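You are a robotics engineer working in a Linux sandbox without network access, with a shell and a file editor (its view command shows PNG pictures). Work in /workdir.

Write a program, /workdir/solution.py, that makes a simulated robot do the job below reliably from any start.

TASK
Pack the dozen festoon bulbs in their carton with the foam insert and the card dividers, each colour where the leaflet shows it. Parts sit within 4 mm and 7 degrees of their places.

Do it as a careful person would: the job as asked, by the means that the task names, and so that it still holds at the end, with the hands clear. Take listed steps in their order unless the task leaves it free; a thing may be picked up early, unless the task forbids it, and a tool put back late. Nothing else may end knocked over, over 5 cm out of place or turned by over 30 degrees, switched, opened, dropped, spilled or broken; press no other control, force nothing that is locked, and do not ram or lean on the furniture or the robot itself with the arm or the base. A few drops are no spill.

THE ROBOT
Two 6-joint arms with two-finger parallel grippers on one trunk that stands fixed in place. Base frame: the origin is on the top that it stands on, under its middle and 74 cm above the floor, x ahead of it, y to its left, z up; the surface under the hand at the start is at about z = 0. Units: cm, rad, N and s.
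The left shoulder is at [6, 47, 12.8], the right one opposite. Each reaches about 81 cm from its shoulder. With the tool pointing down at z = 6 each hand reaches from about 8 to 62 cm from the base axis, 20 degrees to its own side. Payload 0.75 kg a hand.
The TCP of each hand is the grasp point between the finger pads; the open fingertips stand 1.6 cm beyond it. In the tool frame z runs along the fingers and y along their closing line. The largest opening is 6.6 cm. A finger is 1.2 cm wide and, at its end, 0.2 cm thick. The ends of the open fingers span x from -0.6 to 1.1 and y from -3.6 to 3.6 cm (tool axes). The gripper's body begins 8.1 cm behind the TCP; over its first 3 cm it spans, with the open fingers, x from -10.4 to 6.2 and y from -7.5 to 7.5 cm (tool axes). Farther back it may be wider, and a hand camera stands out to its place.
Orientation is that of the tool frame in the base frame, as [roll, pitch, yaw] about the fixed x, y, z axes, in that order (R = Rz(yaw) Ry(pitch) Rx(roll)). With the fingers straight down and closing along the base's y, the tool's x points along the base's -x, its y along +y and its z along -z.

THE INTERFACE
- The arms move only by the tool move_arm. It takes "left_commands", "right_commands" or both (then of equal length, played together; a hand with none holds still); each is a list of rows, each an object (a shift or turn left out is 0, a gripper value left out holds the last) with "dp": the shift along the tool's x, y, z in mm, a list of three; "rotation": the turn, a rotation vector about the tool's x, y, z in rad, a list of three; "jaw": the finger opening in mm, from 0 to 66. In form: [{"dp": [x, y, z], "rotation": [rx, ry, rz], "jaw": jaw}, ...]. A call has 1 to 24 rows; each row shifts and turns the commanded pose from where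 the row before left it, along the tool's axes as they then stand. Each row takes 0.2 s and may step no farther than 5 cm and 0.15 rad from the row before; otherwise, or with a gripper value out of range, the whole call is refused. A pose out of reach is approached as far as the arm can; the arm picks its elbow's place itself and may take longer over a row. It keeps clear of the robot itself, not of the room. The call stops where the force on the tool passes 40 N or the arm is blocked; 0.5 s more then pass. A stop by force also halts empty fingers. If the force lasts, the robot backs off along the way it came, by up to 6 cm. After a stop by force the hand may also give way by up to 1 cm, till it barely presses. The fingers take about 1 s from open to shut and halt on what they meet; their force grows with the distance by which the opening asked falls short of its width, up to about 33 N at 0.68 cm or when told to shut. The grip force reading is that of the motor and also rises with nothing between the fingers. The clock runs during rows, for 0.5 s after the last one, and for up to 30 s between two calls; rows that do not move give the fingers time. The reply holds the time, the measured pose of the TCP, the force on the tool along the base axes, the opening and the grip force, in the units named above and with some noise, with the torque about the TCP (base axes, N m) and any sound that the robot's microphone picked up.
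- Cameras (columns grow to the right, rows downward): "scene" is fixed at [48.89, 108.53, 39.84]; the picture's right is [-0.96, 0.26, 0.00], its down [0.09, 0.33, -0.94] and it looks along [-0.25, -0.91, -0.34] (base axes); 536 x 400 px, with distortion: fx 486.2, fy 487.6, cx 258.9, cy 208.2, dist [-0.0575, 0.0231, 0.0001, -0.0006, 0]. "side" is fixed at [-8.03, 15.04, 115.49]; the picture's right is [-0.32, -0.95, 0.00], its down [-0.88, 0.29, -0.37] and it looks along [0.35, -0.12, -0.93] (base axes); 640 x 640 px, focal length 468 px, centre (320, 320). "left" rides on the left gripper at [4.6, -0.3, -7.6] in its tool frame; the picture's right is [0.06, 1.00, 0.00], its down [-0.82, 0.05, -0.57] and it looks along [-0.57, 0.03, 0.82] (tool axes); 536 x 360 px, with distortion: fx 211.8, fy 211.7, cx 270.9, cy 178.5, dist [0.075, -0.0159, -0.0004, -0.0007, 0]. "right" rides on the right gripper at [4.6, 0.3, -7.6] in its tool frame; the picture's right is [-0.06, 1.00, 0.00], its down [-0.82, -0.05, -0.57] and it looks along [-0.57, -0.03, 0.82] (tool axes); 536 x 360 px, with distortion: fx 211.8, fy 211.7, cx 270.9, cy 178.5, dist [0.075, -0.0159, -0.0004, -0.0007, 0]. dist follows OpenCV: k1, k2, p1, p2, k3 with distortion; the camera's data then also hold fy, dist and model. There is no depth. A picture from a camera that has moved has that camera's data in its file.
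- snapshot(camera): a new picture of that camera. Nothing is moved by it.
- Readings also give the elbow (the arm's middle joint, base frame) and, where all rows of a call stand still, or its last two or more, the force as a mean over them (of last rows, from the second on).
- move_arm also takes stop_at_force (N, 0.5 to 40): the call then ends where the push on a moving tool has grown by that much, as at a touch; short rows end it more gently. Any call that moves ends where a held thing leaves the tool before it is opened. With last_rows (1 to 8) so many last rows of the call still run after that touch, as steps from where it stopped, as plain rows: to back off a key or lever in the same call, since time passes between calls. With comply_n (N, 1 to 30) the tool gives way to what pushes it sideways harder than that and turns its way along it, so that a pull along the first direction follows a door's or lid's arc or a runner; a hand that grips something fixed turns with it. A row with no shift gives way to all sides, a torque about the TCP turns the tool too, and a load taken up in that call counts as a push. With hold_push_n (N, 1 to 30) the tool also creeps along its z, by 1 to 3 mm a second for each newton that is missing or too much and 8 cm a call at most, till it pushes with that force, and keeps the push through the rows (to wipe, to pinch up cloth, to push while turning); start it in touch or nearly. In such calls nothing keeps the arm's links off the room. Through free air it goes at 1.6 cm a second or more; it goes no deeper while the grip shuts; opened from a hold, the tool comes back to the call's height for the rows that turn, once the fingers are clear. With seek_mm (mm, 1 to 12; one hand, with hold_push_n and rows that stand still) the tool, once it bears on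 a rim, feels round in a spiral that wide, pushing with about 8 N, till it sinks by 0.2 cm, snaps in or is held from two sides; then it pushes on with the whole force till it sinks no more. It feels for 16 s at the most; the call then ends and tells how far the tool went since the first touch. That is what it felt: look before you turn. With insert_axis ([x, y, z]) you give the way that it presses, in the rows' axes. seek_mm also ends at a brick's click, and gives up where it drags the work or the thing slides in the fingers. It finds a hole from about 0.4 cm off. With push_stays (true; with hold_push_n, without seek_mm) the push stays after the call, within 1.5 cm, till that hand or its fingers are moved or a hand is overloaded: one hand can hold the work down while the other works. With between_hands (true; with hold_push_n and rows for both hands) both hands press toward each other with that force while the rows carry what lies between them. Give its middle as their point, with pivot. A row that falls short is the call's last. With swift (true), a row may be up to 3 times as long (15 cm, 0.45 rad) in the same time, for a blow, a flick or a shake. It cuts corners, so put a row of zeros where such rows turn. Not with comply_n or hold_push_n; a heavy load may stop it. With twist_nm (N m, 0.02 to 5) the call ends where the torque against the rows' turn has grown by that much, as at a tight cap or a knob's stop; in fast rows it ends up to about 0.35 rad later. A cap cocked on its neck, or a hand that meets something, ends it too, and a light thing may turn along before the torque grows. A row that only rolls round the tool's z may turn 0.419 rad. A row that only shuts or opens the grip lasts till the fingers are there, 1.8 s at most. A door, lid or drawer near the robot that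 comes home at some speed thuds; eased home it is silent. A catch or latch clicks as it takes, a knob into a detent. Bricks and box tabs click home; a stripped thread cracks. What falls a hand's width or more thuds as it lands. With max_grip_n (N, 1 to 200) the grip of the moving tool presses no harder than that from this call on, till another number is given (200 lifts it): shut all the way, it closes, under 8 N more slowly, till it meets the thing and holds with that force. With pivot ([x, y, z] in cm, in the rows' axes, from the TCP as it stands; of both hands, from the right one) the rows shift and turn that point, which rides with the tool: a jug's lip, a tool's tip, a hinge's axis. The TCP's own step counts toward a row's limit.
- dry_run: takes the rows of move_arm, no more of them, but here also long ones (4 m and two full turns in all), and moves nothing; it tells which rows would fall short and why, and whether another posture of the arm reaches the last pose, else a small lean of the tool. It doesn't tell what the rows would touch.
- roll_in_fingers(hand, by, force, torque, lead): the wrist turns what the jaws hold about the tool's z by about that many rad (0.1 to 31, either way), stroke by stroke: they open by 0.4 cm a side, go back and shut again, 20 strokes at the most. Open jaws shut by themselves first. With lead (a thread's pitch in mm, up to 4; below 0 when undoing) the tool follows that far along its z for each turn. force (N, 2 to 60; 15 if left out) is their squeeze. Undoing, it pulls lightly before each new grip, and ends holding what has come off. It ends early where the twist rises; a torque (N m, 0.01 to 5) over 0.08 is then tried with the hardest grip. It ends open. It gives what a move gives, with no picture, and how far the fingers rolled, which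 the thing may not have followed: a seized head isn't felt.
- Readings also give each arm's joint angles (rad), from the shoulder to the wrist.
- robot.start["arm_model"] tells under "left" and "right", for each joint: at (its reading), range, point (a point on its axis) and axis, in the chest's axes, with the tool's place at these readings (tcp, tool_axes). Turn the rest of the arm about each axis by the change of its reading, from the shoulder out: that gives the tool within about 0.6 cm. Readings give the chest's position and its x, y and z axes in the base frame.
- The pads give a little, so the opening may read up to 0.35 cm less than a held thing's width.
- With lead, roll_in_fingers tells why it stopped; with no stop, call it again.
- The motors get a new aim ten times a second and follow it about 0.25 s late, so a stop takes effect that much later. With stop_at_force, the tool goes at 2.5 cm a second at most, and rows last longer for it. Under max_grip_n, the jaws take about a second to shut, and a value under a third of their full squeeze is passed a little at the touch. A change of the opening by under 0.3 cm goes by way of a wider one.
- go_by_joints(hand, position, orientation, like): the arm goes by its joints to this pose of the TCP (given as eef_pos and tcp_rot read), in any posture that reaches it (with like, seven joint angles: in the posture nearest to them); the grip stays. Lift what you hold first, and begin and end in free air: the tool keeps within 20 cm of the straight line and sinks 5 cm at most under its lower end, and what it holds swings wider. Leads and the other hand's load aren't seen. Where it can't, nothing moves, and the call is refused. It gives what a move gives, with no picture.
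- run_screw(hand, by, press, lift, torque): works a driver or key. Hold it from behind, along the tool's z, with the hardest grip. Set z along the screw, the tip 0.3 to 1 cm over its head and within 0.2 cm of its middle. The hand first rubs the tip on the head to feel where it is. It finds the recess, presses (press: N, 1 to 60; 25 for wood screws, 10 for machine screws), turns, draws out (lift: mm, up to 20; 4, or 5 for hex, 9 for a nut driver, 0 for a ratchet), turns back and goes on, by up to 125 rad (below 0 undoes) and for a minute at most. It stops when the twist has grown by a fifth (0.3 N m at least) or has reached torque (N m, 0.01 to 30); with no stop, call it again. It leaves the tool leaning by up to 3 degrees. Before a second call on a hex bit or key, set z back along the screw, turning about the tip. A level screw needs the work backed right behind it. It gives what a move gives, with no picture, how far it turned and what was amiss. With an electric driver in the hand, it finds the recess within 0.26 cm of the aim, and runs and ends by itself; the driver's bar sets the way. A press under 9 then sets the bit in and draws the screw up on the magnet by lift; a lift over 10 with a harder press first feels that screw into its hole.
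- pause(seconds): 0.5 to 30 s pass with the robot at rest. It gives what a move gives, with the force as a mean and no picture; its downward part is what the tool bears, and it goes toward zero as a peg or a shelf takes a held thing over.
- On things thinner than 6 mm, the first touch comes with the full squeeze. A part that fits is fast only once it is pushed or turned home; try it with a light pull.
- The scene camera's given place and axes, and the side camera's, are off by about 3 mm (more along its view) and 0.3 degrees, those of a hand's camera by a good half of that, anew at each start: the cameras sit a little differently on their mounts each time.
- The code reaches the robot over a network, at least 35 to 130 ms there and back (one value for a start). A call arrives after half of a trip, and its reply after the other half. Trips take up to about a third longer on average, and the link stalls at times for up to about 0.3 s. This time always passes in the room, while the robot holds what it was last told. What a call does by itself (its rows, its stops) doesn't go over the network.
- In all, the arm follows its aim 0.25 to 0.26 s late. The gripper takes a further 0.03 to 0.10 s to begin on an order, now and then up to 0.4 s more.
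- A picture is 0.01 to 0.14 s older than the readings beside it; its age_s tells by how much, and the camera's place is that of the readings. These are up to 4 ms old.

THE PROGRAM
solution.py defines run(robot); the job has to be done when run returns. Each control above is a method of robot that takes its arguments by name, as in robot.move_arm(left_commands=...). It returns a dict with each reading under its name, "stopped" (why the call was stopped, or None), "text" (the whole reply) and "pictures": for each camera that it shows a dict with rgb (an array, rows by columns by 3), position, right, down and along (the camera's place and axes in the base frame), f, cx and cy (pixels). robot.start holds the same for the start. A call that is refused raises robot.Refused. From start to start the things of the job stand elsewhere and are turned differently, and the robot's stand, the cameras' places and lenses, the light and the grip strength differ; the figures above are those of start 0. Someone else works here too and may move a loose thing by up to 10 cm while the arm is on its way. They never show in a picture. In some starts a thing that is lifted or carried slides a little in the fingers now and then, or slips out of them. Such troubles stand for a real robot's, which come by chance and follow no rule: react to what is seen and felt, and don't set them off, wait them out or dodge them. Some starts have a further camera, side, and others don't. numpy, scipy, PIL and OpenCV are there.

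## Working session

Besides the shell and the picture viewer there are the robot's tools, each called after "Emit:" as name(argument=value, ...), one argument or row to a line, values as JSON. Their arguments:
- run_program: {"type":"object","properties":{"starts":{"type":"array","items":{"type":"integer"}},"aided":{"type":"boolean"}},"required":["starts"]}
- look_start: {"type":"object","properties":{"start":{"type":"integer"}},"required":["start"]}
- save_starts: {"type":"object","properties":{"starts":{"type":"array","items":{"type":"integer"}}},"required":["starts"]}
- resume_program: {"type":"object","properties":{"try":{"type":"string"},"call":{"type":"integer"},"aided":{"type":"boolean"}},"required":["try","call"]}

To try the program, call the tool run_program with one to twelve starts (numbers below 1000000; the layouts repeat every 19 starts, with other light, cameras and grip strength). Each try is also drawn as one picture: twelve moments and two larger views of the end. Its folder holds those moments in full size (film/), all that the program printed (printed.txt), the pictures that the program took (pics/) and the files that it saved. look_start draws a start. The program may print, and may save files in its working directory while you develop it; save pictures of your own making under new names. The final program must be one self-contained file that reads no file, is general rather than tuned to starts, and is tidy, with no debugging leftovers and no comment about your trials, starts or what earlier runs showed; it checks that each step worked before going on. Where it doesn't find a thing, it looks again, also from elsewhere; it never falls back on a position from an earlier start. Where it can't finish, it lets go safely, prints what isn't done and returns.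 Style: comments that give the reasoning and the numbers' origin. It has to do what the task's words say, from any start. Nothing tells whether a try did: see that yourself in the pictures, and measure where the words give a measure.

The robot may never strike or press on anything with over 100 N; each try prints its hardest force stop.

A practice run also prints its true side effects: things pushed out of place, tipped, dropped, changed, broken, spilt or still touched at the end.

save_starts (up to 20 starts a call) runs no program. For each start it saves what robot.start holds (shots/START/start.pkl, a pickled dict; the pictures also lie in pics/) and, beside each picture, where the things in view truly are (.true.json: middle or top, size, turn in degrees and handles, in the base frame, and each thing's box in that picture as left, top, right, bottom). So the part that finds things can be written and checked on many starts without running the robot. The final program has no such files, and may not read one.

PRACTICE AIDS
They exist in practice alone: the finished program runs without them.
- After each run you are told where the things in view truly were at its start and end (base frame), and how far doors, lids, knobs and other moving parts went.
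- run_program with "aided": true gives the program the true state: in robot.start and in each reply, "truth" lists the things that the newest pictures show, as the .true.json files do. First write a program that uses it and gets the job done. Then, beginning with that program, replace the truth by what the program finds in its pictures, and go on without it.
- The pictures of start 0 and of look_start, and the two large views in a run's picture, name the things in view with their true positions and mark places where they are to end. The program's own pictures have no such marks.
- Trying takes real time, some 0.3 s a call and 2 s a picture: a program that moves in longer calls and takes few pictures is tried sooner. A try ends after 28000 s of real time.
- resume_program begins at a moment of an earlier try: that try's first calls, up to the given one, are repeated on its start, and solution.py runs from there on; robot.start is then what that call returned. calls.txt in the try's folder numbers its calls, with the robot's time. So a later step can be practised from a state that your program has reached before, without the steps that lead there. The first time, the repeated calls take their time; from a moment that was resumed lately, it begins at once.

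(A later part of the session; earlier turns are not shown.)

```bash
cd /workdir && wc -l src/*.py && cat src/00_head.py src/10_geometry.py src/20_edges.py
```

```text
   14 src/00_head.py
   51 src/10_geometry.py
  294 src/20_edges.py
   36 src/25_globes.py
  201 src/30_parts.py
  324 src/40_arm.py
  304 src/50_scene.py
   74 src/55_ways.py
  182 src/60_hands.py
  403 src/70_job.py
 1883 total
"""Pack twelve festoon bulbs: foam insert, long dividers, short dividers, then the bulbs."""

import bisect
import contextlib
import functools
import itertools
from collections import Counter

import cv2
import numpy as np
from scipy.sparse.csgraph import dijkstra
from scipy.spatial.distance import cdist
from scipy.spatial.transform import Rotation


# ---------------------------------------------------------------------------
# Geometry. Poses are 4 x 4 matrices; lengths are in cm, angles in rad.
# ---------------------------------------------------------------------------

X, Y, Z = np.eye(3)
inv, norm = np.linalg.inv, np.linalg.norm


def rot(vector):
    return cv2.Rodrigues(np.asarray(vector, float))[0]


def frame(position=(0, 0, 0), axes=np.eye(3)):
    pose = np.eye(4)
    pose[:3, :3], pose[:3, 3] = axes, position
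    return pose


def small_move(six):
    """The pose made by a shift and a rotation vector."""
    return frame(six[:3], rot(six[3:]))


def six_of(pose):
    return np.r_[pose[:3, 3], Rotation.from_matrix(pose[:3, :3]).as_rotvec()]


def apply(pose, points):
    return np.asarray(points, float) @ pose[:3, :3].T + pose[:3, 3]


def raised(pose, height):
    return frame(Z * height) @ pose


def unit(vectors):
    return vectors / np.maximum(norm(vectors, axis=-1, keepdims=True), 1e-9)


def wrap(angle):
    return (angle + np.pi) % (2 * np.pi) - np.pi


def angle_between(a, b):
    return float(np.arccos(np.clip(unit(a) @ unit(b), -1, 1)))


def turn_onto(a, b):
    """The smallest rotation that lays direction a on direction b."""
    return rot(unit(np.cross(a, b)) * angle_between(a, b))


# ---------------------------------------------------------------------------
# Edge models and how they are laid on a picture
# ---------------------------------------------------------------------------

# How an edge looks from its inner side: coloured glass, brown card, brighter than what
# lies beyond it (foam, paper, the tray round its holes), darker (the fingers), or either (metal).
COLOURS = ("red", "yellow", "green", "blue")
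CARD, BRIGHT, DARK, METAL = 4, 5, 6, 7


class Shape:
    """Points along a thing's edges, and the boxes and balls with which it hides others."""

    def __init__(self):
        # A row: point, normals of the two faces that meet there, look, length it stands for.
        self.edges = np.zeros((0, 11))
        self.boxes, self.balls = [], []
        self.feet = []  # the points that go in first
        self.thickness = 0  # between the pads

    def seen_from(self, eye):
        """A round thing's edges depend on where it is seen from."""
        return self

    def as_cover(self):
        cover = Shape()
        cover.boxes, cover.balls = self.boxes, self.balls
        return cover

    def add(self, points, face, other, look, length):
        rows = np.zeros((len(points), 11))
        rows[:, :3], rows[:, 3:6], rows[:, 6:9] = points, face, other
        rows[:, 9], rows[:, 10] = look, length
        self.edges = np.vstack([self.edges, rows])

    def line(self, a, b, face, other, look):
        a, b = np.array(a, float), np.array(b, float)
        count = int(norm(b - a) / 0.2) + 1
        steps = (np.arange(count)[:, None] + 0.5) / count
        self.add(a + steps * (b - a), face, other, look, norm(b - a) / count)

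    def rectangle(self, low, high, z, look, hole=False):
        for axis in (0, 1):
            for side, sign in ((low, -1), (high, 1)):
                a, b = np.array([*low[:2], z], float), np.array([*high[:2], z], float)
                a[axis] = b[axis] = side[axis]
                self.line(a, b, Z, np.eye(3)[axis] * (-sign if hole else sign), look)

    def hole(self, centre, radius):
        turn = np.arange(40) * np.pi / 20
        out = np.c_[np.cos(turn), np.sin(turn), 0 * turn]
        self.add(centre + radius * out, Z, -out, BRIGHT, np.pi / 20 * radius)

    def box(self, low, high):
        # Shrunk a little, so that a box does not hide its own near edges.
        self.boxes.append((np.array(low) + 0.03, np.array(high) - 0.03))

    def skin(self):
        """Centres and radii of balls that stand for it while it is carried."""
        return np.vstack([np.c_[self.edges[::6, :3], 0 * self.edges[::6, 0]], *(np.r_[ball] for ball in self.balls)])

    def distance(self, points):
        """From each point (in this shape's frame) to the nearest box or ball; below 0 inside."""
        nearest = np.full(len(points), 99.0)
        for low, high in self.boxes:
            out = np.maximum(low - points, points - high)
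            nearest = np.minimum(nearest, norm(np.maximum(out, 0), axis=1) + np.minimum(out.max(1), 0))
        if self.balls:
            centres, radii = zip(*self.balls)
            nearest = np.minimum(nearest, (cdist(points, centres) - radii).min(1))
        return nearest

    def hides(self, eye, points):
        """Which of the points (all in this shape's frame) it hides from the eye."""
        rays = points - eye + 1e-9
        hidden = np.zeros(len(points), bool)
        if self.boxes:
            ways = (np.array(self.boxes)[:, :, None] - eye) / rays
            enter, leave = ways.min(1).max(2), ways.max(1).min(2)
            hidden |= ((enter < leave) & (enter < 1) & (leave > 0)).any(0)
        if self.balls:
            centres, radii = (np.array(part) for part in zip(*self.balls))
            share = np.clip(rays @ (centres - eye).T / (rays * rays).sum(1, keepdims=True), 0, 1)
            hidden |= (norm(eye + share[..., None] * rays[:, None] - centres, axis=2) < radii).any(1)
        return hidden


class View:
    """A picture with its lens."""

    def __init__(self, picture, cast=1):
        self.rgb = cv2.GaussianBlur(np.float32(picture["rgb"] / cast), (0, 0), 0.6)
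        self.slopes = [cv2.Sobel(self.rgb, cv2.CV_32F, 1 - k, k) / 8 for k in (0, 1)]
        self.focal = np.array([picture["f"], picture.get("fy", picture["f"])])
        self.centre = np.array([picture["cx"], picture["cy"]]) - 0.5  # to pixel indices
        self.dist = np.array(picture.get("dist", np.zeros(5)), float)
        axes = np.array([picture[k] for k in ("right", "down", "along")], float).T
        self.told = frame(picture["position"], Rotation.from_matrix(axes).as_matrix())
        self.camera = None
        self.free = np.ones(self.rgb.shape[:2], np.uint8)  # 0 where the own fingers are
        height, width = self.free.shape
        corners = self.rays(np.array([[0, 0], [width, 0], [0, height], [width, height]]))
        self.widest = 1.1 * (1 / corners[:, 2] ** 2 - 1).max()

    def project(self, points):
        """Pixels of points given in the camera's frame."""
        depth = np.maximum(points[..., 2], 0.05)
        x, y = points[..., 0] / depth, points[..., 1] / depth
        k1, k2, p1, p2, k3 = self.dist
        r2 = x * x + y * y
        near = np.minimum(r2, self.widest)  # the polynomial folds back outside the picture
        gain, skew = 1 + near * (k1 + near * (k2 + near * k3)), near / np.maximum(r2, 1e-9)
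        u = x * gain + skew * (2 * p1 * x * y + p2 * (r2 + 2 * x * x))
        v = y * gain + skew * (p1 * (r2 + 2 * y * y) + 2 * p2 * x * y)
        return np.stack([u, v], -1) * self.focal + self.centre

    def rays(self, pixels):
        flat = ((np.asarray(pixels, float) - self.centre) / self.focal).reshape(-1, 1, 2)
        flat = cv2.undistortPoints(flat, np.eye(3), self.dist).reshape(-1, 2)
        return unit(np.c_[flat, np.ones(len(flat))])

    def inside(self, pixels, margin=3):
        size = np.array(self.free.shape[::-1])
        return ((pixels > margin) & (pixels < size - 1 - margin)).all(-1)

    def shows(self, pixels):
        return self.inside(pixels) & (sample(self.free, pixels) > 0)


def sample(image, pixels):
    """The image at these pixels, which may come in an array of any shape."""
    flat = np.clip(pixels, -9, 9999).astype(np.float32).reshape(-1, 2)
    padded = np.zeros((len(flat) // 1024 + 1, 1024, 2), np.float32)  # remap limits the width
    padded.reshape(-1, 2)[:len(flat)] = flat
    values = cv2.remap(image, padded, None, cv2.INTER_LINEAR, borderMode=cv2.BORDER_REPLICATE)
    return values.reshape(-1, *image.shape[2:])[:len(flat)].reshape(*pixels.shape[:-1], *image.shape[2:])


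def ramp(value, zero, one):
    return np.clip((value - zero) / (one - zero), 0, 1)


def colour_cast(rgb):
    """A camera's cast, from the brightest of its greys: paper, foam or table."""
    pixels = rgb.reshape(-1, 3).astype(float)
    greys = pixels[(np.ptp(pixels, axis=1) <= 0.25 * pixels.max(1)) & (pixels.max(1) < 250)]
    white = greys[greys.min(1) >= np.percentile(greys.min(1), 92)].mean(0)
    return np.clip(white / white.mean(), 0.88, 1.12)


def cardness(rgb):
    """0 to 1: how much a colour is that of the card, whose red : green : blue is about 1 : 0.75 : 0.45."""
    red = rgb[..., 0] + 4
    green, blue = (rgb[..., 1] + 4) / red, (rgb[..., 2] + 4) / red
    return ramp(blue, 0.8, 0.68) * ramp(blue, 0.15, 0.25) * ramp(green, 0.45, 0.55) * ramp(green, 1.0, 0.92)


def glassness(rgb):
    """0 to 1 for each of the four COLOURS. Yellow has narrow bounds since the card's hue comes up
    to 39 degrees, and blue needs more saturation than the 0.3 of the walls."""
    hsv = cv2.cvtColor(np.float32(rgb).reshape(-1, 1, 3) + 4, cv2.COLOR_RGB2HSV).reshape(rgb.shape)
    off = abs((hsv[..., :1] - [2, 52, 132, 222] + 180) % 360 - 180)
    return (ramp(off / [18, 11.5, 35, 16], 1, 0.75) * ramp(hsv[..., 1:2] - [0.3, 0.45, 0.25, 0.33], 0, 0.12)
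            * ramp(hsv[..., 2:], 12, 20))


def visible_edges(view, shapes, poses, index, spacing):
    """The edge points of one shape that the camera sees, some `spacing` pixels apart.

    Gives the points (shape's frame), their pixels, the outward normals in the picture, their
    look, and whether each lies on an outline. `poses` are in the camera's frame.
    """
    edges, pose = shapes[index].edges, poses[index]
    points = apply(pose, edges[:, :3])
    face, other = edges[:, 3:6] @ pose[:3, :3].T, edges[:, 6:9] @ pose[:3, :3].T
    look = edges[:, 9]
    face_on, other_on = (face * unit(points)).sum(1) < -0.03, (other * unit(points)).sum(1) < -0.03
    pixels = view.project(points)
    along = (view.project(points + 0.01 * np.cross(face, other)) - pixels) / 0.01
    outward = view.project(points + 0.01 * np.where(face_on[:, None], other, face)) - pixels
    normals = unit(along[:, ::-1] * [1, -1])
    normals *= np.sign((normals * outward).sum(1))[:, None]
    keep = (face_on | (other_on & (look == CARD))) & (points[:, 2] > 1) & view.inside(pixels)
    keep &= view.shows(pixels) | (look == DARK)
    run = np.cumsum(np.where(keep, norm(along, axis=1) * edges[:, 10], 0)) // spacing
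    keep = np.flatnonzero(keep & (np.diff(run, prepend=0) > 0))
    for shape, place in zip(shapes, poses):
        back = inv(place)
        keep = keep[~shape.hides(back[:3, 3], apply(back, points[keep]))]
    return edges[keep, :3], pixels[keep], normals[keep], look[keep], (face_on != other_on)[keep]


def edge_candidates(view, pixels, normals, look, outline, reach):
    """Steps in colour across each expected edge: their offsets, and how well each suits its look."""
    offsets = np.arange(-reach - 2, reach + 3)
    line = pixels[:, None] + offsets[:, None] * normals[:, None]
    across = normals[:, None, ::-1] * [1, -1]
    rgb, gx, gy = (sum(sample(image, line + k * across) for k in (-1.5, 0, 1.5)) / 3
                   for image in (view.rgb, *view.slopes))
    nx, ny = normals[:, 0, None, None], normals[:, 1, None, None]
    slope = gx * nx + gy * ny
    size, askew = norm(slope, axis=2), norm(gx * ny - gy * nx, axis=2)[:, 2:-2]
    before, step, after = size[:, 1:-3], size[:, 2:-2], size[:, 3:-1]
    peak = (step > before) & (step >= after) & view.inside(line[:, 2:-2], 2)
    peak &= view.shows(line[:, 2:-2]) | (look == DARK)[:, None]
    where = offsets[2:-2] + 0.5 * (after - before) / np.maximum(2 * step - before - after, 1e-6) * peak
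    inner, outer, falls = rgb[:, :-4], rgb[:, 4:], slope[:, 2:-2].sum(2) < 0
    contrast = step / (rgb[:, 2:-2].mean(2) + 25)
    card_in, card_out = cardness(inner), cardness(outer)
    # Card against card shows mainly by its cut edge, which mostly catches more light than the sides.
    on_card = card_in * np.maximum(outline[:, None] * (1 - card_out), card_out * np.where(falls, 0.7, 0.4))
    on_glass = ((glassness(inner) - glassness(outer)).clip(0) * (look[:, None, None] == range(4))).sum(2)
    on_grey = (1 - 0.7 * card_in) * np.where((look == METAL)[:, None], 0.6, falls == (look == BRIGHT)[:, None])
    suits = np.where((look == CARD)[:, None], on_card * ramp(contrast, 0.012, 0.05),
                     np.where((look < CARD)[:, None], on_glass, on_grey) * ramp(contrast, 0.02, 0.12))
    suits = suits * peak * ramp(askew / (step + 1e-6), 0.7, 0.3)
    best = np.argsort(-suits, axis=1)[:, :2 + reach // 8]
    return np.take_along_axis(where, best, 1), np.take_along_axis(suits, best, 1)


def settle(slopes, where, suits, starts, widths):
    """Expectation-maximisation of edge offsets = slopes @ z, with z ~ N(0, 1) beforehand.

    Many starts are followed at once while the width within which a step counts as the edge
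    shrinks; the worse half is dropped at each width. Gives the best z, its information matrix
    and how well each edge point was met.
    """
    z, size = starts, slopes.shape[1]
    outer = (slopes[:, :, None] * slopes[:, None, :]).reshape(len(slopes), -1)
    for width in widths:
        for _ in range(3):
            miss = where - (z @ slopes.T)[:, :, None]
            weight = suits * np.exp(-0.5 * (miss / width) ** 2)
            met = weight.max(2)
            weight /= weight.sum(2, keepdims=True) + 0.15  # 0.15: the edge may be hidden
            # Neighbouring points err alike, so each counts for a half.
            weight *= 0.5 / width ** 2
            info = (weight.sum(2) @ outer).reshape(-1, size, size) + np.eye(size)
            z = np.linalg.solve(info, ((weight * where).sum(2) @ slopes)[..., None])[..., 0]
        order = np.argsort((z * z).sum(1) - np.log(met + 0.15).sum(1))
        z = z[order[:max(len(z) // 2, 1)]]
    return z[0], info[order[0]], met[order[0]]


def align(sights, poses_at, mean, cov):
    """Correct a Gaussian estimate so that shapes' edges lie on those of some pictures.

    A sight is a view with its list of shapes; poses_at(state) gives, sight by sight, each shape's
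    pose in the camera's frame. Returns the new mean and covariance and, for each sight and shape,
    how many of its edge points were met and how many were in view.
    """
    poses = poses_at(mean)
    tally = np.array([[[0, len(shape.edges) and len(visible_edges(view, shapes, poses[v], k, 5)[0])]
                       for k, shape in enumerate(shapes)] for v, (view, shapes) in enumerate(sights)])
    used = list(zip(*np.nonzero(tally[..., 1])))
    if not used:
        return mean, cov, tally
    # Only the few directions of the state that move these shapes are searched.
    spread, axes = np.linalg.eigh(cov)
    root = axes[:, spread > 1e-12] * np.sqrt(spread[spread > 1e-12])
    moves = inv(poses) @ np.array([poses_at(mean + 1e-3 * column) for column in root.T])
    effect = np.concatenate([moves[:, v, k, (0, 1, 2, 2, 0, 1), (3, 3, 3, 1, 2, 0)].T for v, k in used]) * 1e3
    _, sizes, ways = np.linalg.svd(effect, full_matrices=False)
    basis = root @ ways[sizes > 1e-4].T
    z, info = np.zeros(basis.shape[1]), np.eye(basis.shape[1])
    for stage in range(3):
        state = mean + basis @ z
        poses = poses_at(state)
        nudged = np.array([poses_at(state + 1e-3 * column) for column in basis.T])
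        edges = [visible_edges(*sights[v], poses[v], k, 5 if stage else 8) for v, k in used]
        slopes = []
        for (v, k), (points, pixels, normals, *_) in zip(used, edges):
            moved = sights[v][0].project(points @ nudged[:, v, k, :3, :3].transpose(0, 2, 1) + nudged[:, v, k, None, :3, 3])
            slopes.append(((moved - pixels) * normals).sum(2).T * 1e3)
        owner = np.concatenate([[n] * len(part) for n, part in enumerate(slopes)])
        if len(owner) < 8:
            return mean, cov, tally
        if stage == 0:
            doubt = max(np.percentile(norm(part, axis=1), 80) for part in slopes if len(part))  # in pixels
            reach = int(np.clip(3 * doubt + 3, 6, 48))
            starts = np.random.default_rng(0).normal(size=(int(np.clip(25 * doubt, 32, 300)), len(z)))
            starts[0] = 0
            widths = np.geomspace(np.clip(doubt / 2, 1.5, 6), 1.2, 5)
        else:
            reach, starts, widths = 6, z[None], (2, 1.3, 0.9) if stage == 1 else (0.9, 0.7)
        found = [edge_candidates(sights[v][0], *part[1:], reach) for (v, _), part in zip(used, edges) if len(part[0])]
        where, suits = (np.concatenate(part) for part in zip(*found))
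        slopes = np.concatenate(slopes)
        z, info, met = settle(slopes, where + (slopes @ z)[:, None], suits, starts, widths)
    for n, place in enumerate(used):  # a fit gains nothing by turning edges out of view
        tally[place] = (met[owner == n] > 0.12).sum(), max((owner == n).sum(), tally[place][1])
    return mean + basis @ z, cov - basis @ (np.eye(len(z)) - inv(info)) @ basis.T, tally
```

```bash
cd /workdir && cat src/30_parts.py src/40_arm.py
```

```text
# ---------------------------------------------------------------------------
# The parts, measured from calibrated pictures
# ---------------------------------------------------------------------------

PITCH = 6.1  # from cell to cell
FOAM = np.array([12.1, 9.05, 2.5])  # half length, half width, height
HOLE_RADIUS, GROOVE_DEPTH = 1.43, 1.0
LONG, SHORT = np.array([12.1, 0.15, 5.4]), np.array([9.05, 0.15, 4.4])  # as FOAM
CARDS = [LONG, LONG, SHORT, SHORT, SHORT]
GLOBE, STEM = 2.25, 5.55  # the globe's radius, and the way from its centre to the cap's tip
LYING = np.radians(79)  # the tilt of a bulb that rests on its globe and its cap

# The bench's frame: origin on the table under the carton's middle, x away from the robot.
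CARTON_OUT, CARTON_IN = np.array([9.58, 12.63, 0]), np.array([9.24, 12.29, 0])
FLOOR, RIM = 0.4, 8.6
RACK_Y, RACK_FLOOR = 18.0 + 3.6 * np.arange(5), 0.8
TRAY_HOLES = [np.array([x, y, 0.4]) for x in (-8.7, -1.9, 4.9, 11.7) for y in (-22.8, -30.0, -37.2)]
TRAY_TOP = 2.85
WALL_AHEAD, WALL_RIGHT = 38.5, -61.5
LEAFLET = np.array([29.7, 21.0, 0])  # height and half width of an A3 sheet; it leans back by 30 degrees
CHART, CHART_PITCH = np.array([4.45, -13.4, 0]), 2.17  # the dots of its panel "from above"

# The hand, in the tool's frame.
PAD_X, TIP_Z = 0.27, 1.6  # the middle of a finger's end
OPEN = 6.6


def carton_shape():
    shape = Shape()
    shape.rectangle(-CARTON_OUT, CARTON_OUT, RIM, CARD)
    shape.rectangle(-CARTON_IN, CARTON_IN, RIM, CARD, hole=True)
    for a, b in itertools.product((-1, 1), repeat=2):
        corner = CARTON_OUT * [a, b, 0]
        shape.line(corner + 2.5 * Z, corner + RIM * Z, a * X, b * Y, CARD)  # a nest hides its foot
    for wall in (X, Y):
        inner = CARTON_IN * wall - CARTON_OUT * (1 - wall)
        shape.box(inner, CARTON_OUT + RIM * Z)
        shape.box(-CARTON_OUT, RIM * Z - inner)
    return shape


def tray_shape():
    shape = Shape()
    for hole in TRAY_HOLES:
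        shape.hole(np.r_[hole[:2], TRAY_TOP], 1.37)
    shape.box([-12.1, -40.8, 0], [15.1, -19.2, TRAY_TOP])
    return shape


def furniture_shape():
    """Table, walls and the dividers' rack."""
    shape = Shape()
    shape.box([-50, -100, -9], [99, 150, 0])
    shape.box([WALL_AHEAD, -100, 0], [99, 150, 200])
    shape.box([-50, -100, 0], [99, WALL_RIGHT, 55])
    shape.box([-7.5, 16.5, 0], [7.5, 34, 2.6])
    return shape


def robot_base_shape(shoulders):
    """The arms' feet, and the mast that leans back from the base frame's origin."""
    shape = Shape()
    for shoulder in shoulders:
        foot = shoulder * [1, 1, 0]
        shape.box(foot - [10.2, 10.2, 0], foot + [10.2, 10.2, 0.4])
        shape.box(foot - [19, 5, 0], foot + [0, 5, 7])
        shape.balls += [(foot + 3 * Z, 7.0), (foot + 7 * Z, 7.0), (shoulder, 5.5)]
    shape.balls += [(3 * Z, 5.8), (8 * Z, 4.5)] + [(np.array([-0.25, 0, 1]) * z, 3.5) for z in range(12, 60, 4)]
    return shape


def leaflet_shape():
    """Origin: the middle of its lower edge; x up the page, z out of it."""
    shape = Shape()
    shape.rectangle(-LEAFLET * Y, LEAFLET, 0, BRIGHT)
    for back in (3, 8, 13):  # the wedge that it lies on
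        shape.box(-LEAFLET * Y - back * Z, LEAFLET - 1.7 * (back - 3) * X)
    return shape


def foam_shape():
    shape = Shape()
    shape.rectangle(-FOAM, FOAM, FOAM[2], BRIGHT)
    for a, b in itertools.product((-1.5, -0.5, 0.5, 1.5), (-1, 0, 1)):
        shape.hole(np.array([a * PITCH, b * PITCH, FOAM[2]]), HOLE_RADIUS)
    shape.box(FOAM * [-1, -1, 0], FOAM)
    shape.feet = FOAM * list(itertools.product((-1, 1), (-1, 1), [0]))
    shape.thickness = PITCH - 2 * HOLE_RADIUS  # it is held by two neighbouring holes
    return shape


def card_shape(size):
    """Origin: the middle of the lower edge. Long cards have slots above, short ones below."""
    shape = Shape()
    slots = np.array([-1, 0, 1] if size is LONG else [-0.5, 0.5]) * PITCH
    for a, b in itertools.product((-1, 1), repeat=2):
        shape.line(size * [a, b, 0], size * [a, b, 1], a * X, b * Y, CARD)
    for b in (-1, 1):
        shape.line(size * [-1, b, 1], size * [1, b, 1], Z, b * Y, CARD)
        shape.line(size * [-1, b, 0], size * [1, b, 0], b * Y, -Z, CARD)
    x, z = shape.edges[:, 0], shape.edges[:, 2]
    mouth = (abs(x[:, None] - slots).min(1) < 0.8) & np.isclose(z, size[2] if size is LONG else 0)
    shape.edges = shape.edges[~mouth]
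    shape.box(size * [-1, -1, 0], size)
    shape.feet, shape.thickness = size * [X, -X], 2 * size[1]
    return shape


class BulbShape(Shape):
    """Origin: the globe's centre, with the cap towards -z."""

    # Distances from the globe's centre, and the radii there.
    NECK = np.array([[1.2, 1.6, 2.0, 2.5, 3.1, 4.9], [1.9, 1.66, 1.47, 1.37, 1.33, 1.3]])
    GLASS_ENDS = 3.1

    def __init__(self, colour):
        super().__init__()
        self.colour, self.feet, self.thickness = colour, [-STEM * Z], 2 * GLOBE
        self.balls = [(0 * Z, GLOBE - 0.03), (-2.6 * Z, 1.26), (-4.3 * Z, 1.26)]

    def seen_from(self, eye):
        shape = self.as_cover()
        turn = np.arange(120) * np.pi / 60
        ring, share = np.c_[np.cos(turn), np.sin(turn), 0 * turn], min(GLOBE / norm(eye), 0.9)
        normals = ring @ turn_onto(Z, eye).T * np.sqrt(1 - share ** 2) + unit(eye) * share
        rays = unit(GLOBE * normals - eye)
        # Where the neck lies behind the globe's rim there is no edge to see.
        clear = np.min([norm(np.cross(-way * Z - eye, rays), axis=1) - radius
                        for way, radius in self.NECK.T[2:5]], axis=0) > 0.15
        shape.add(GLOBE * normals[clear], -rays[clear], normals[clear], self.colour, 0.12)
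        shape.add(1.33 * ring - self.GLASS_ENDS * Z, ring, -Z, self.colour, 0.07)
        way = np.arange(1.5, 4.8, 0.12)
        radius = np.interp(way, *self.NECK)
        slope = -np.gradient(radius, way)
        cosine = (radius + slope * (eye[2] + way)) / max(norm(eye[:2]), 1e-6)
        way, radius, slope, cosine = np.array([way, radius, slope, cosine])[:, abs(cosine) < 0.9]
        for side in (-1, 1):
            turn = np.arctan2(eye[1], eye[0]) + side * np.arccos(cosine)
            out = np.c_[np.cos(turn), np.sin(turn)]
            points = np.c_[out * radius[:, None], -way]
            look = np.where(way < self.GLASS_ENDS, self.colour, METAL)
            shape.add(points, unit(eye - points), unit(np.c_[out, -slope]), look, 0.12)
        return shape


class FingerShape(Shape):
    """An arm's fingers as its own camera sees them."""

    def __init__(self, arm):
        super().__init__()
        self.arm = arm

    def corners(self, side):
        """The root of the pad's far edge, three corners of the end, and the ridge on the back."""
        corners = [[-1.70, 0.415, -2.5], [-0.23, 0.01, TIP_Z], [0.76, 0.01, TIP_Z],
                   [0.76, 0.21, TIP_Z], [1.405, 1.53, -1.5]]
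        return (corners + Y * self.arm.opening / 2) * [1, side, 1]

    def seen_from(self, eye):
        shape = Shape()
        for side in (-1, 1):
            root, far, near, back, ridge = self.corners(side)
            for a, b, outward in ((far, root, -side * Y), (far, near, -side * Y), (back, ridge, Z)):
                other = unit(np.cross(b - a, eye - a))
                face = unit(np.cross(other, b - a))
                shape.line(a + 0.06 * (b - a), b - 0.06 * (b - a), face, other * np.sign(other @ outward), DARK)
        return shape

    def as_cover(self):
        """To other cameras it is the whole arm that hides things."""
        cover, balls = Shape(), self.arm.balls(self.arm.joints)
        balls = balls[balls[:, 3] > 0]
        cover.balls = list(zip(apply(inv(self.arm.pose()), balls[:, :3]), balls[:, 3]))
        return cover

    def blot_out(self, view, pose):
        """Mark where the fingers, and the rail behind them, cover the picture."""
        for side in (-1, 1):
            root, far, near, back, ridge = view.project(apply(pose, self.corners(side)))
            outline = [far + 9 * (root - far), far, near, back, ridge, ridge + [side * 600, 0], ridge + [side * 600, 900]]
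            cv2.fillPoly(view.free, [np.int32(outline)], 0)
        view.free = cv2.erode(view.free, np.ones((11, 11), np.uint8))


@functools.lru_cache(None)
def hand_balls(opening):
    """Centres and radii of balls that fill the hand. The finger ends, which have to go between
    the dividers, are traced along their four ridges by balls without size."""
    balls = [[-8.7, 0, -11.6, 3.1], [-5, 0, -12, 2], [5.2, 0, -8.6, 1.3]]  # both camera housings
    balls += [[0, 0, z, 3.7] for z in (-13, -16.5, -20)]
    for side in (-1, 1):
        half = opening / 2
        balls += [[0, side * y, -9.3, 2.6] for y in (1.8, 5.3)]  # the rail
        balls += [[x, side * (half + 1.4), z, 1.4] for x, z in ((-1.3, -3.8), (1.8, -3.8), (-0.7, -6.2), (1.1, -6.2))]
        balls += [[PAD_X, side * (half + 0.9), -1.7, 0.7]]
        for back, way in itertools.product(np.arange(0, 4.3, 0.25), (-1, 1)):
            balls.append([PAD_X + way * (0.5 + 0.38 * back), side * (half + 0.1 * back), TIP_Z - back, 0])
            balls.append([PAD_X + way * (0.5 + 0.25 * back), side * (half + 0.21 + 0.43 * back), TIP_Z - back, 0])
    return np.array(balls)


# ---------------------------------------------------------------------------
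# What is believed about where everything is
# ---------------------------------------------------------------------------


class Trouble(Exception):
    """A step did not work."""


class OutOfReach(Trouble):
    """The arm did not go all the way."""


class Belief:
    """One Gaussian over the errors of all things, cameras and arms, so that every picture
    also calibrates the arm that took it."""

    def __init__(self):
        self.mean, self.cov = np.zeros(0), np.zeros((0, 0))

    def add(self, sigmas):
        slot = slice(len(self.mean), len(self.mean) + len(sigmas))
        self.mean, self.cov = np.pad(self.mean, (0, len(sigmas))), np.pad(self.cov, (0, len(sigmas)))
        self.forget(slot, sigmas)
        return slot

    def forget(self, slot, sigmas, keep=0.0):
        """Let these errors fade towards new ones of the given size."""
        self.mean[slot] *= keep
        self.cov[slot] *= keep
        self.cov[:, slot] *= keep
        self.cov[slot, slot] += np.diag(np.square(sigmas)) * (1 - keep ** 2)

    def doubt(self, slot, sigmas):
        self.cov[slot, slot] += np.diag(np.square(sigmas))

    def learn(self, miss_at, sigma):
        """Take in that miss_at(state) is zero, give or take sigma."""
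        miss = miss_at(self.mean)
        slopes = np.array([miss_at(self.mean + step) - miss for step in 1e-5 * np.eye(len(self.mean))]).T / 1e-5
        gain = self.cov @ slopes.T @ inv(slopes @ self.cov @ slopes.T + np.eye(len(miss)) * sigma ** 2)
        self.mean, self.cov = self.mean - gain @ miss, self.cov - gain @ slopes @ self.cov


class Thing:
    """Something whose pose hangs on that of a parent (a thing, an arm, or None for the room)."""

    def __init__(self, belief, name, shape=None, parent=None, base=np.eye(4), sigmas=(0,) * 6):
        self.belief, self.name, self.shape, self.parent, self.base = belief, name, shape, parent, base
        self.slot, self.known = belief.add(sigmas), (None, None)

    def pose(self, state=None):
        state = self.belief.mean if state is None else state
        key = state[self.slot].tobytes()
        if key != self.known[0]:
            self.known = key, small_move(state[self.slot])
        own = self.base @ self.known[1]
        return own if self.parent is None else self.parent.pose(state) @ own

    def put(self, parent, pose, sigmas):
        """From now on it is at this pose, as surely as sigmas say, and goes with the parent."""
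        self.parent, self.base = parent, pose if parent is None else inv(parent.pose()) @ pose
        self.belief.forget(self.slot, sigmas)

    def hang_on(self, parent):
        """It stays where it is, but goes with this parent from now on."""
        self.parent, self.base = parent, inv(parent.pose()) @ self.parent.pose() @ self.base


# ---------------------------------------------------------------------------
# An arm
# ---------------------------------------------------------------------------


STILL = {"dp": [0, 0, 0]}


def tool_axes(heading, lean=0.0):
    """Fingers down and leant towards the heading, which is also where the hand's camera looks."""
    return rot(Z * heading) @ rot(Y * (np.pi - lean))


def rows_through(poses):
    steps = [six_of(inv(a) @ b) for a, b in zip(poses, poses[1:])]
    return [{"dp": (10 * step[:3]).tolist(), "rotation": step[3:].tolist()} for step in steps]


class Arm:
    # How far each joint stays behind its aim for friction, from moves in both directions.
    FRICTION = np.array([0.0015, 0.007, 0.007, 0.002, 0.003, 0.003])
    # How closely a joint that is moved comes to where it should.
    SCATTER = np.array([0.0012, 0.003, 0.003, 0.002, 0.0025, 0.003])
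    # What the calibration leaves unexplained; it changes over about a radian of joint travel.
    REST = np.array([0.06, 0.06, 0.06, 0.0025, 0.0025, 0.0025])

    def __init__(self, robot, name, belief):
        self.robot, self.name, self.belief = robot, name, belief
        model = robot.start["arm_model"][name]
        points = np.array(model["point"]) + robot.start["chest position"]
        self.shoulder = points[1]
        self.upper, self.fore = norm(points[3] - points[1]), norm(points[5] - points[3])
        self.hand = norm(np.array(model["tcp"]) - model["point"][5])
        self.crook = np.arctan2(6, 30)  # the upper arm is 30 cm long, with the elbow 6 cm to its side
        self.limits = np.delete(model["range"], 2, axis=0)
        # Errors of the readings: the foot's pose, the joints' zeros, their sag under gravity, the rest.
        self.slot = belief.add(np.r_[[1.0] * 3, [0.01] * 3, 0.015, 0.025, 0.025, [0.06] * 3, [0.008] * 4])
        self.rest = belief.add(self.REST)
        self.known = (None, None)
        self.held = self.other = None
        self.read(robot.start)
        self.restart()
        self.home = self.inverse(frame(self.shoulder * [1, 0.85, 0] + [30, 0, 23], tool_axes(0)))
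        self.mount = inv(self.forward(self.joints)[0]) @ View(robot.start["pictures"][name]).told
        self.camera = Thing(belief, name, None, self, self.mount, [0.13, 0.13, 0.22] + [0.003] * 3)
        self.fingers = Thing(belief, "fingers", FingerShape(self), self)
        # The fingertips lie only some millimetres from where they are read, however the joints err.
        for azimuth, reach in ((0, 30), (0.5, 45), (1, 30)):
            heading = -np.sign(self.shoulder[1]) * azimuth
            read = frame(self.shoulder + rot(Z * heading) @ X * reach, tool_axes(heading))
            joints = self.inverse(read)
            belief.learn(lambda state: self.pose(state, joints)[:3, 3] - read[:3, 3], 0.9)

    # Kinematics. The six joints count in the same sense for both arms.

    def forward(self, joints):
        """The tool's pose as it is read, with the elbow, the wrist and the wrist's first two axes."""
        swing = rot(Z * joints[0])
        elbow = self.shoulder + swing @ rot(Y * (joints[1] + self.crook)) @ Z * self.upper
        fore = swing @ rot(Y * (joints[1] + joints[2])) @ rot(Z * joints[3])
        wrist = elbow + fore[:, 2] * self.fore
        axes = fore @ rot(Y * joints[4]) @ rot(Z * joints[5])
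        return frame(wrist + axes[:, 2] * self.hand, axes), elbow, wrist, fore

    def inverse(self, read):
        """The joints for a pose as it is read; out of reach they are those of the stretched arm."""
        wrist = read[:3, 3] - read[:3, 2] * self.hand - self.shoulder
        span = np.clip(norm(wrist), 1, self.upper + self.fore - 1e-6)
        azimuth = np.arctan2(wrist[1], wrist[0])
        slope = angle_between(wrist, Z) - np.arccos((self.upper ** 2 + span ** 2 - self.fore ** 2) / (2 * self.upper * span))
        bend = np.arccos((span ** 2 - self.upper ** 2 - self.fore ** 2) / (2 * self.upper * self.fore))
        rest = (rot(Z * azimuth) @ rot(Y * (slope + bend))).T @ read[:3, :3]
        return np.array([azimuth, slope - self.crook, bend + self.crook, np.arctan2(rest[1, 2], rest[0, 2]),
                         np.arccos(np.clip(rest[2, 2], -1, 1)), np.arctan2(rest[2, 1], -rest[2, 0])])

    def pose(self, state=None, joints=None):
        """Where the tool truly is."""
        state = self.belief.mean if state is None else state
        joints = self.joints if joints is None else joints
        errors, rest = state[self.slot], state[self.rest]
        key = errors.tobytes() + rest.tobytes() + joints.tobytes()
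        if key != self.known[0]:
            read, elbow, wrist, fore = self.forward(joints)
            outward, pull = rot(Z * joints[0])[:, 0], np.array([-read[1, 2], read[0, 2], 0])
            load = [(wrist - self.shoulder) @ outward / 40, (wrist - elbow) @ outward / 30,
                    pull @ fore[:, 2], pull @ fore[:, 1]]
            bent = joints + errors[6:12]
            bent[1:5] += errors[12:] * load
            self.known = key, small_move(errors[:6]) @ self.forward(bent)[0] @ small_move(rest)
        return self.known[1]

    def solve(self, pose):
        """The joints that truly bring the tool to this pose."""
        joints = self.inverse(pose)
        for _ in range(3):
            joints = self.inverse(pose @ inv(self.pose(None, joints)) @ self.forward(joints)[0])
        return joints

    def allows(self, joints, margin=1.0):
        """Inside the limits, and far enough from a straight elbow or wrist to be steered finely.
        Plans keep the whole margin, so that corrections can use part of it."""
        room = np.r_[joints - self.limits[:, 0], self.limits[:, 1] - joints, 1.7 - abs(joints[3])].min()
        return bool(min(room / 0.12, (joints[2] - self.crook) / 0.36, joints[4] / 0.3) > margin)

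    def outward(self, point):
        """The way from the shoulder's upright axis to a point."""
        return (point - self.shoulder) * [1, 1, 0]

    def berth(self, pose):
        """How far the hand, with the space between its fingers, stays from that axis."""
        balls = np.r_[hand_balls(OPEN), hand_balls(0)]
        return (norm(self.outward(apply(pose, balls[:, :3])), axis=1) - balls[:, 3]).min()

    def leant(self, pose):
        """The pose, leant about the TCP towards the shoulder as far as it takes to be in reach,
        and moved out of a cone round the arm's own base."""
        out = self.outward(pose[:3, 3])
        place = pose[:3, 3] + unit(out) * max(min(7 + pose[2, 3] / 2, 16) - norm(out), 0)
        poses = (frame(place, rot(unit(np.cross(out, Z)) * lean) @ pose[:3, :3]) for lean in np.arange(0, 0.8, 0.03))
        return next((pose for pose in poses if self.allows(self.solve(pose), 0.8)), frame(place, pose[:3, :3]))

    def accepts(self, poses):
        """Whether the controller, which keeps the hand up to 4 cm off the robot, lets it go through these poses."""
        first = self.solve(poses[0])
        above = np.r_[first[0], self.home[1:5], first[5]]
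        path = [*np.linspace(self.aim, above, 9), *np.linspace(above, first, 9)[1:], *map(self.solve, poses[1:])]
        rows = rows_through([self.forward(joints)[0] for joints in path])
        return "fall short" not in self.robot.dry_run(**{self.name + "_commands": rows})["text"]

    def balls(self, joints, opening=None):
        """Centres and radii of balls that fill the upper arm (the first five), forearm and hand."""
        _, elbow, wrist, _ = self.forward(joints)
        along = rot(Z * joints[0]) @ rot(Y * joints[1]) @ Z
        links = [self.shoulder + along * way for way in (14, 18, 22, 26, 30)] + list(np.linspace(elbow, wrist, 8))
        hand = hand_balls(round(self.opening if opening is None else opening, 1))
        return np.r_[np.c_[links, np.full(len(links), 2.8)], np.c_[apply(self.pose(None, joints), hand[:, :3]), hand[:, 3]]]

    # Moving

    def read(self, reply):
        axes = Rotation.from_euler("xyz", reply[self.name + "_tcp_rot"]).as_matrix()
        self.joints = self.inverse(frame(reply[self.name + "_eef_pos"], axes))
        self.opening = reply[self.name + "_gripper_width"]
        self.force = np.array(reply[self.name + "_ft_force"])

    def restart(self):
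        """At the start and after a stop, the commanded pose is the measured one."""
        self.aim, self.bias = self.joints.copy(), np.zeros((2, 6))

    def send(self, rows, **options):
        for first in range(0, len(rows), 24):
            before = self.joints
            reply = self.robot.move_arm(**{self.name + "_commands": rows[first:first + 24]}, **options)
            self.read(reply)
            self.other.read(reply)
            self.belief.forget(self.rest, self.REST, np.exp(-norm(self.joints - before)))
            if reply["stopped"]:
                self.restart()
                raise Trouble(f"the {self.name} arm was stopped: {reply['stopped']}")
            if "out of reach" in reply["text"]:  # the rest of the rows is dropped
                self.aim = self.joints + self.lag(self.joints, np.sign(self.joints - before))
                raise OutOfReach(f"the {self.name} arm came too close to the robot")

    def lag(self, joints, way):
        """How far the joints stay behind their aims as they turn one way (1) or the other (-1).
        A joint that is to stand (0) is aimed halfway, where friction holds it best."""
        lags = self.bias + [-self.FRICTION, self.FRICTION]
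        stretch = max(norm((self.forward(joints)[2] - self.shoulder)[:2]) - 20, 0)
        lags[:, 1] += -0.00085 * stretch, 0.01 - 0.00022 * stretch  # the shoulder's grow with its load
        return lags.mean(0) + way * (lags[1] - lags[0]) / 2

    def follow(self, path, free=True):
        """Go through these joint positions, each aimed beyond by what friction holds back.

        In free air, what is missed at the end is remembered and added to later aims.
        """
        rows, before, way = [], self.joints, np.zeros(6)
        for joints in path:
            turning = abs(joints - before) > 0.4 * self.SCATTER
            way = np.where(turning, np.sign(joints - before), way)
            before = np.where(turning, joints, before)
            aim = joints + self.lag(joints, way)
            step = six_of(inv(self.forward(self.aim)[0]) @ self.forward(aim)[0])
            count = int(max(norm(step[:3]) / 4.8, norm(step[3:]) / 0.145)) + 1  # a row's limits
            rows += rows_through([small_move(step * share) for share in np.linspace(0, 1, count + 1)])
            self.aim = aim
        self.send(rows + [STILL] * (len(rows) > 2))
        if free:
            # What holds for one way holds for the other too, except at the shoulder and the elbow.
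            carries = np.where(way == [[-1], [1]], 1, [1, 0, 0.3, 1, 1, 1])
            self.bias = np.clip(self.bias + 0.45 * carries * (path[-1] - self.joints), -0.03, 0.03)

    def paced(self, joints_at, pace):
        """Samples of a way, joints_at(0 to 1), that start and end gently and step at most `pace` cm
        and 0.1 rad, which leaves room for the friction's share under a row's limit."""
        count = 1
        while True:
            share = np.arange(count + 1) / count
            path = [joints_at(t) for t in share - 0.1 * np.sin(2 * np.pi * share)]
            poses = [self.forward(joints)[0] for joints in path]
            steps = np.array([six_of(inv(a) @ b) for a, b in zip(poses, poses[1:])])
            over = max(norm(steps[:, :3], axis=1).max() / pace, norm(steps[:, 3:], axis=1).max() / 0.1)
            if over <= 1:
                return path[1:]
            count = int(count * over) + 1

    def swing(self, joints):
        """Go there by the joints."""
        start = self.joints
        self.follow(self.paced(lambda t: start + t * (joints - start), 2.5 if self.held else 3.3))

    def slide(self, pose, pace=1.5, free=True):
        """Go there in a straight line."""
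        start = self.pose()
        change = six_of(inv(start) @ pose)
        if not self.allows(self.solve(pose), 0.3):
            raise OutOfReach(f"the {self.name} arm does not reach far enough")
        self.follow(self.paced(lambda t: self.solve(start @ small_move(t * change)), pace), free)

    def miss(self, pose, points):
        """How far these points of the tool's frame are from where they would be at the pose."""
        return apply(pose, points) - apply(self.pose(), points)

    def nudge(self, pose, points):
        """Make up a small miss of these points with those joints that do more good than harm."""
        def misses(joints):
            now = self.pose(None, joints)
            shifts = (apply(pose, points) - apply(now, points)) * [1, 1, 0.4] / np.sqrt(len(points))
            return np.r_[shifts.ravel(), 4 * six_of(inv(now) @ pose)[3:]]

        miss = misses(self.joints)
        slopes = np.array([miss - misses(self.joints + step) for step in 1e-4 * np.eye(6)]).T / 1e-4
        plans = []
        for used in list(itertools.product((0, 1), repeat=6))[1:]:
            change = np.linalg.lstsq(slopes * used, miss, rcond=None)[0]
            plans.append((norm(miss - slopes @ change) ** 2 + norm(slopes * used * self.SCATTER) ** 2, change))
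        self.follow([self.joints + min(plans, key=lambda plan: plan[0])[1]])

    def steer(self, pose, points, tolerance, tries=6):
        """Go there, and correct until the points are within the tolerance (2.5 times that in height)."""
        for _ in range(tries):
            miss = self.miss(pose, points)
            if norm(miss * [1, 1, 0.4], axis=1).max() < tolerance:
                break
            if norm(miss, axis=1).max() > 1.2 or norm(six_of(inv(pose) @ self.pose())[3:]) > 0.05:
                self.slide(pose)
            else:
                self.nudge(pose, points)

    def jaws(self, opening, force=200):
        self.send([{"jaw": 10 * opening}, STILL, STILL], max_grip_n=force)
        if opening and abs(self.opening - opening) > 0.1:  # the gripper is sometimes late
            self.send([STILL] * 3)
```

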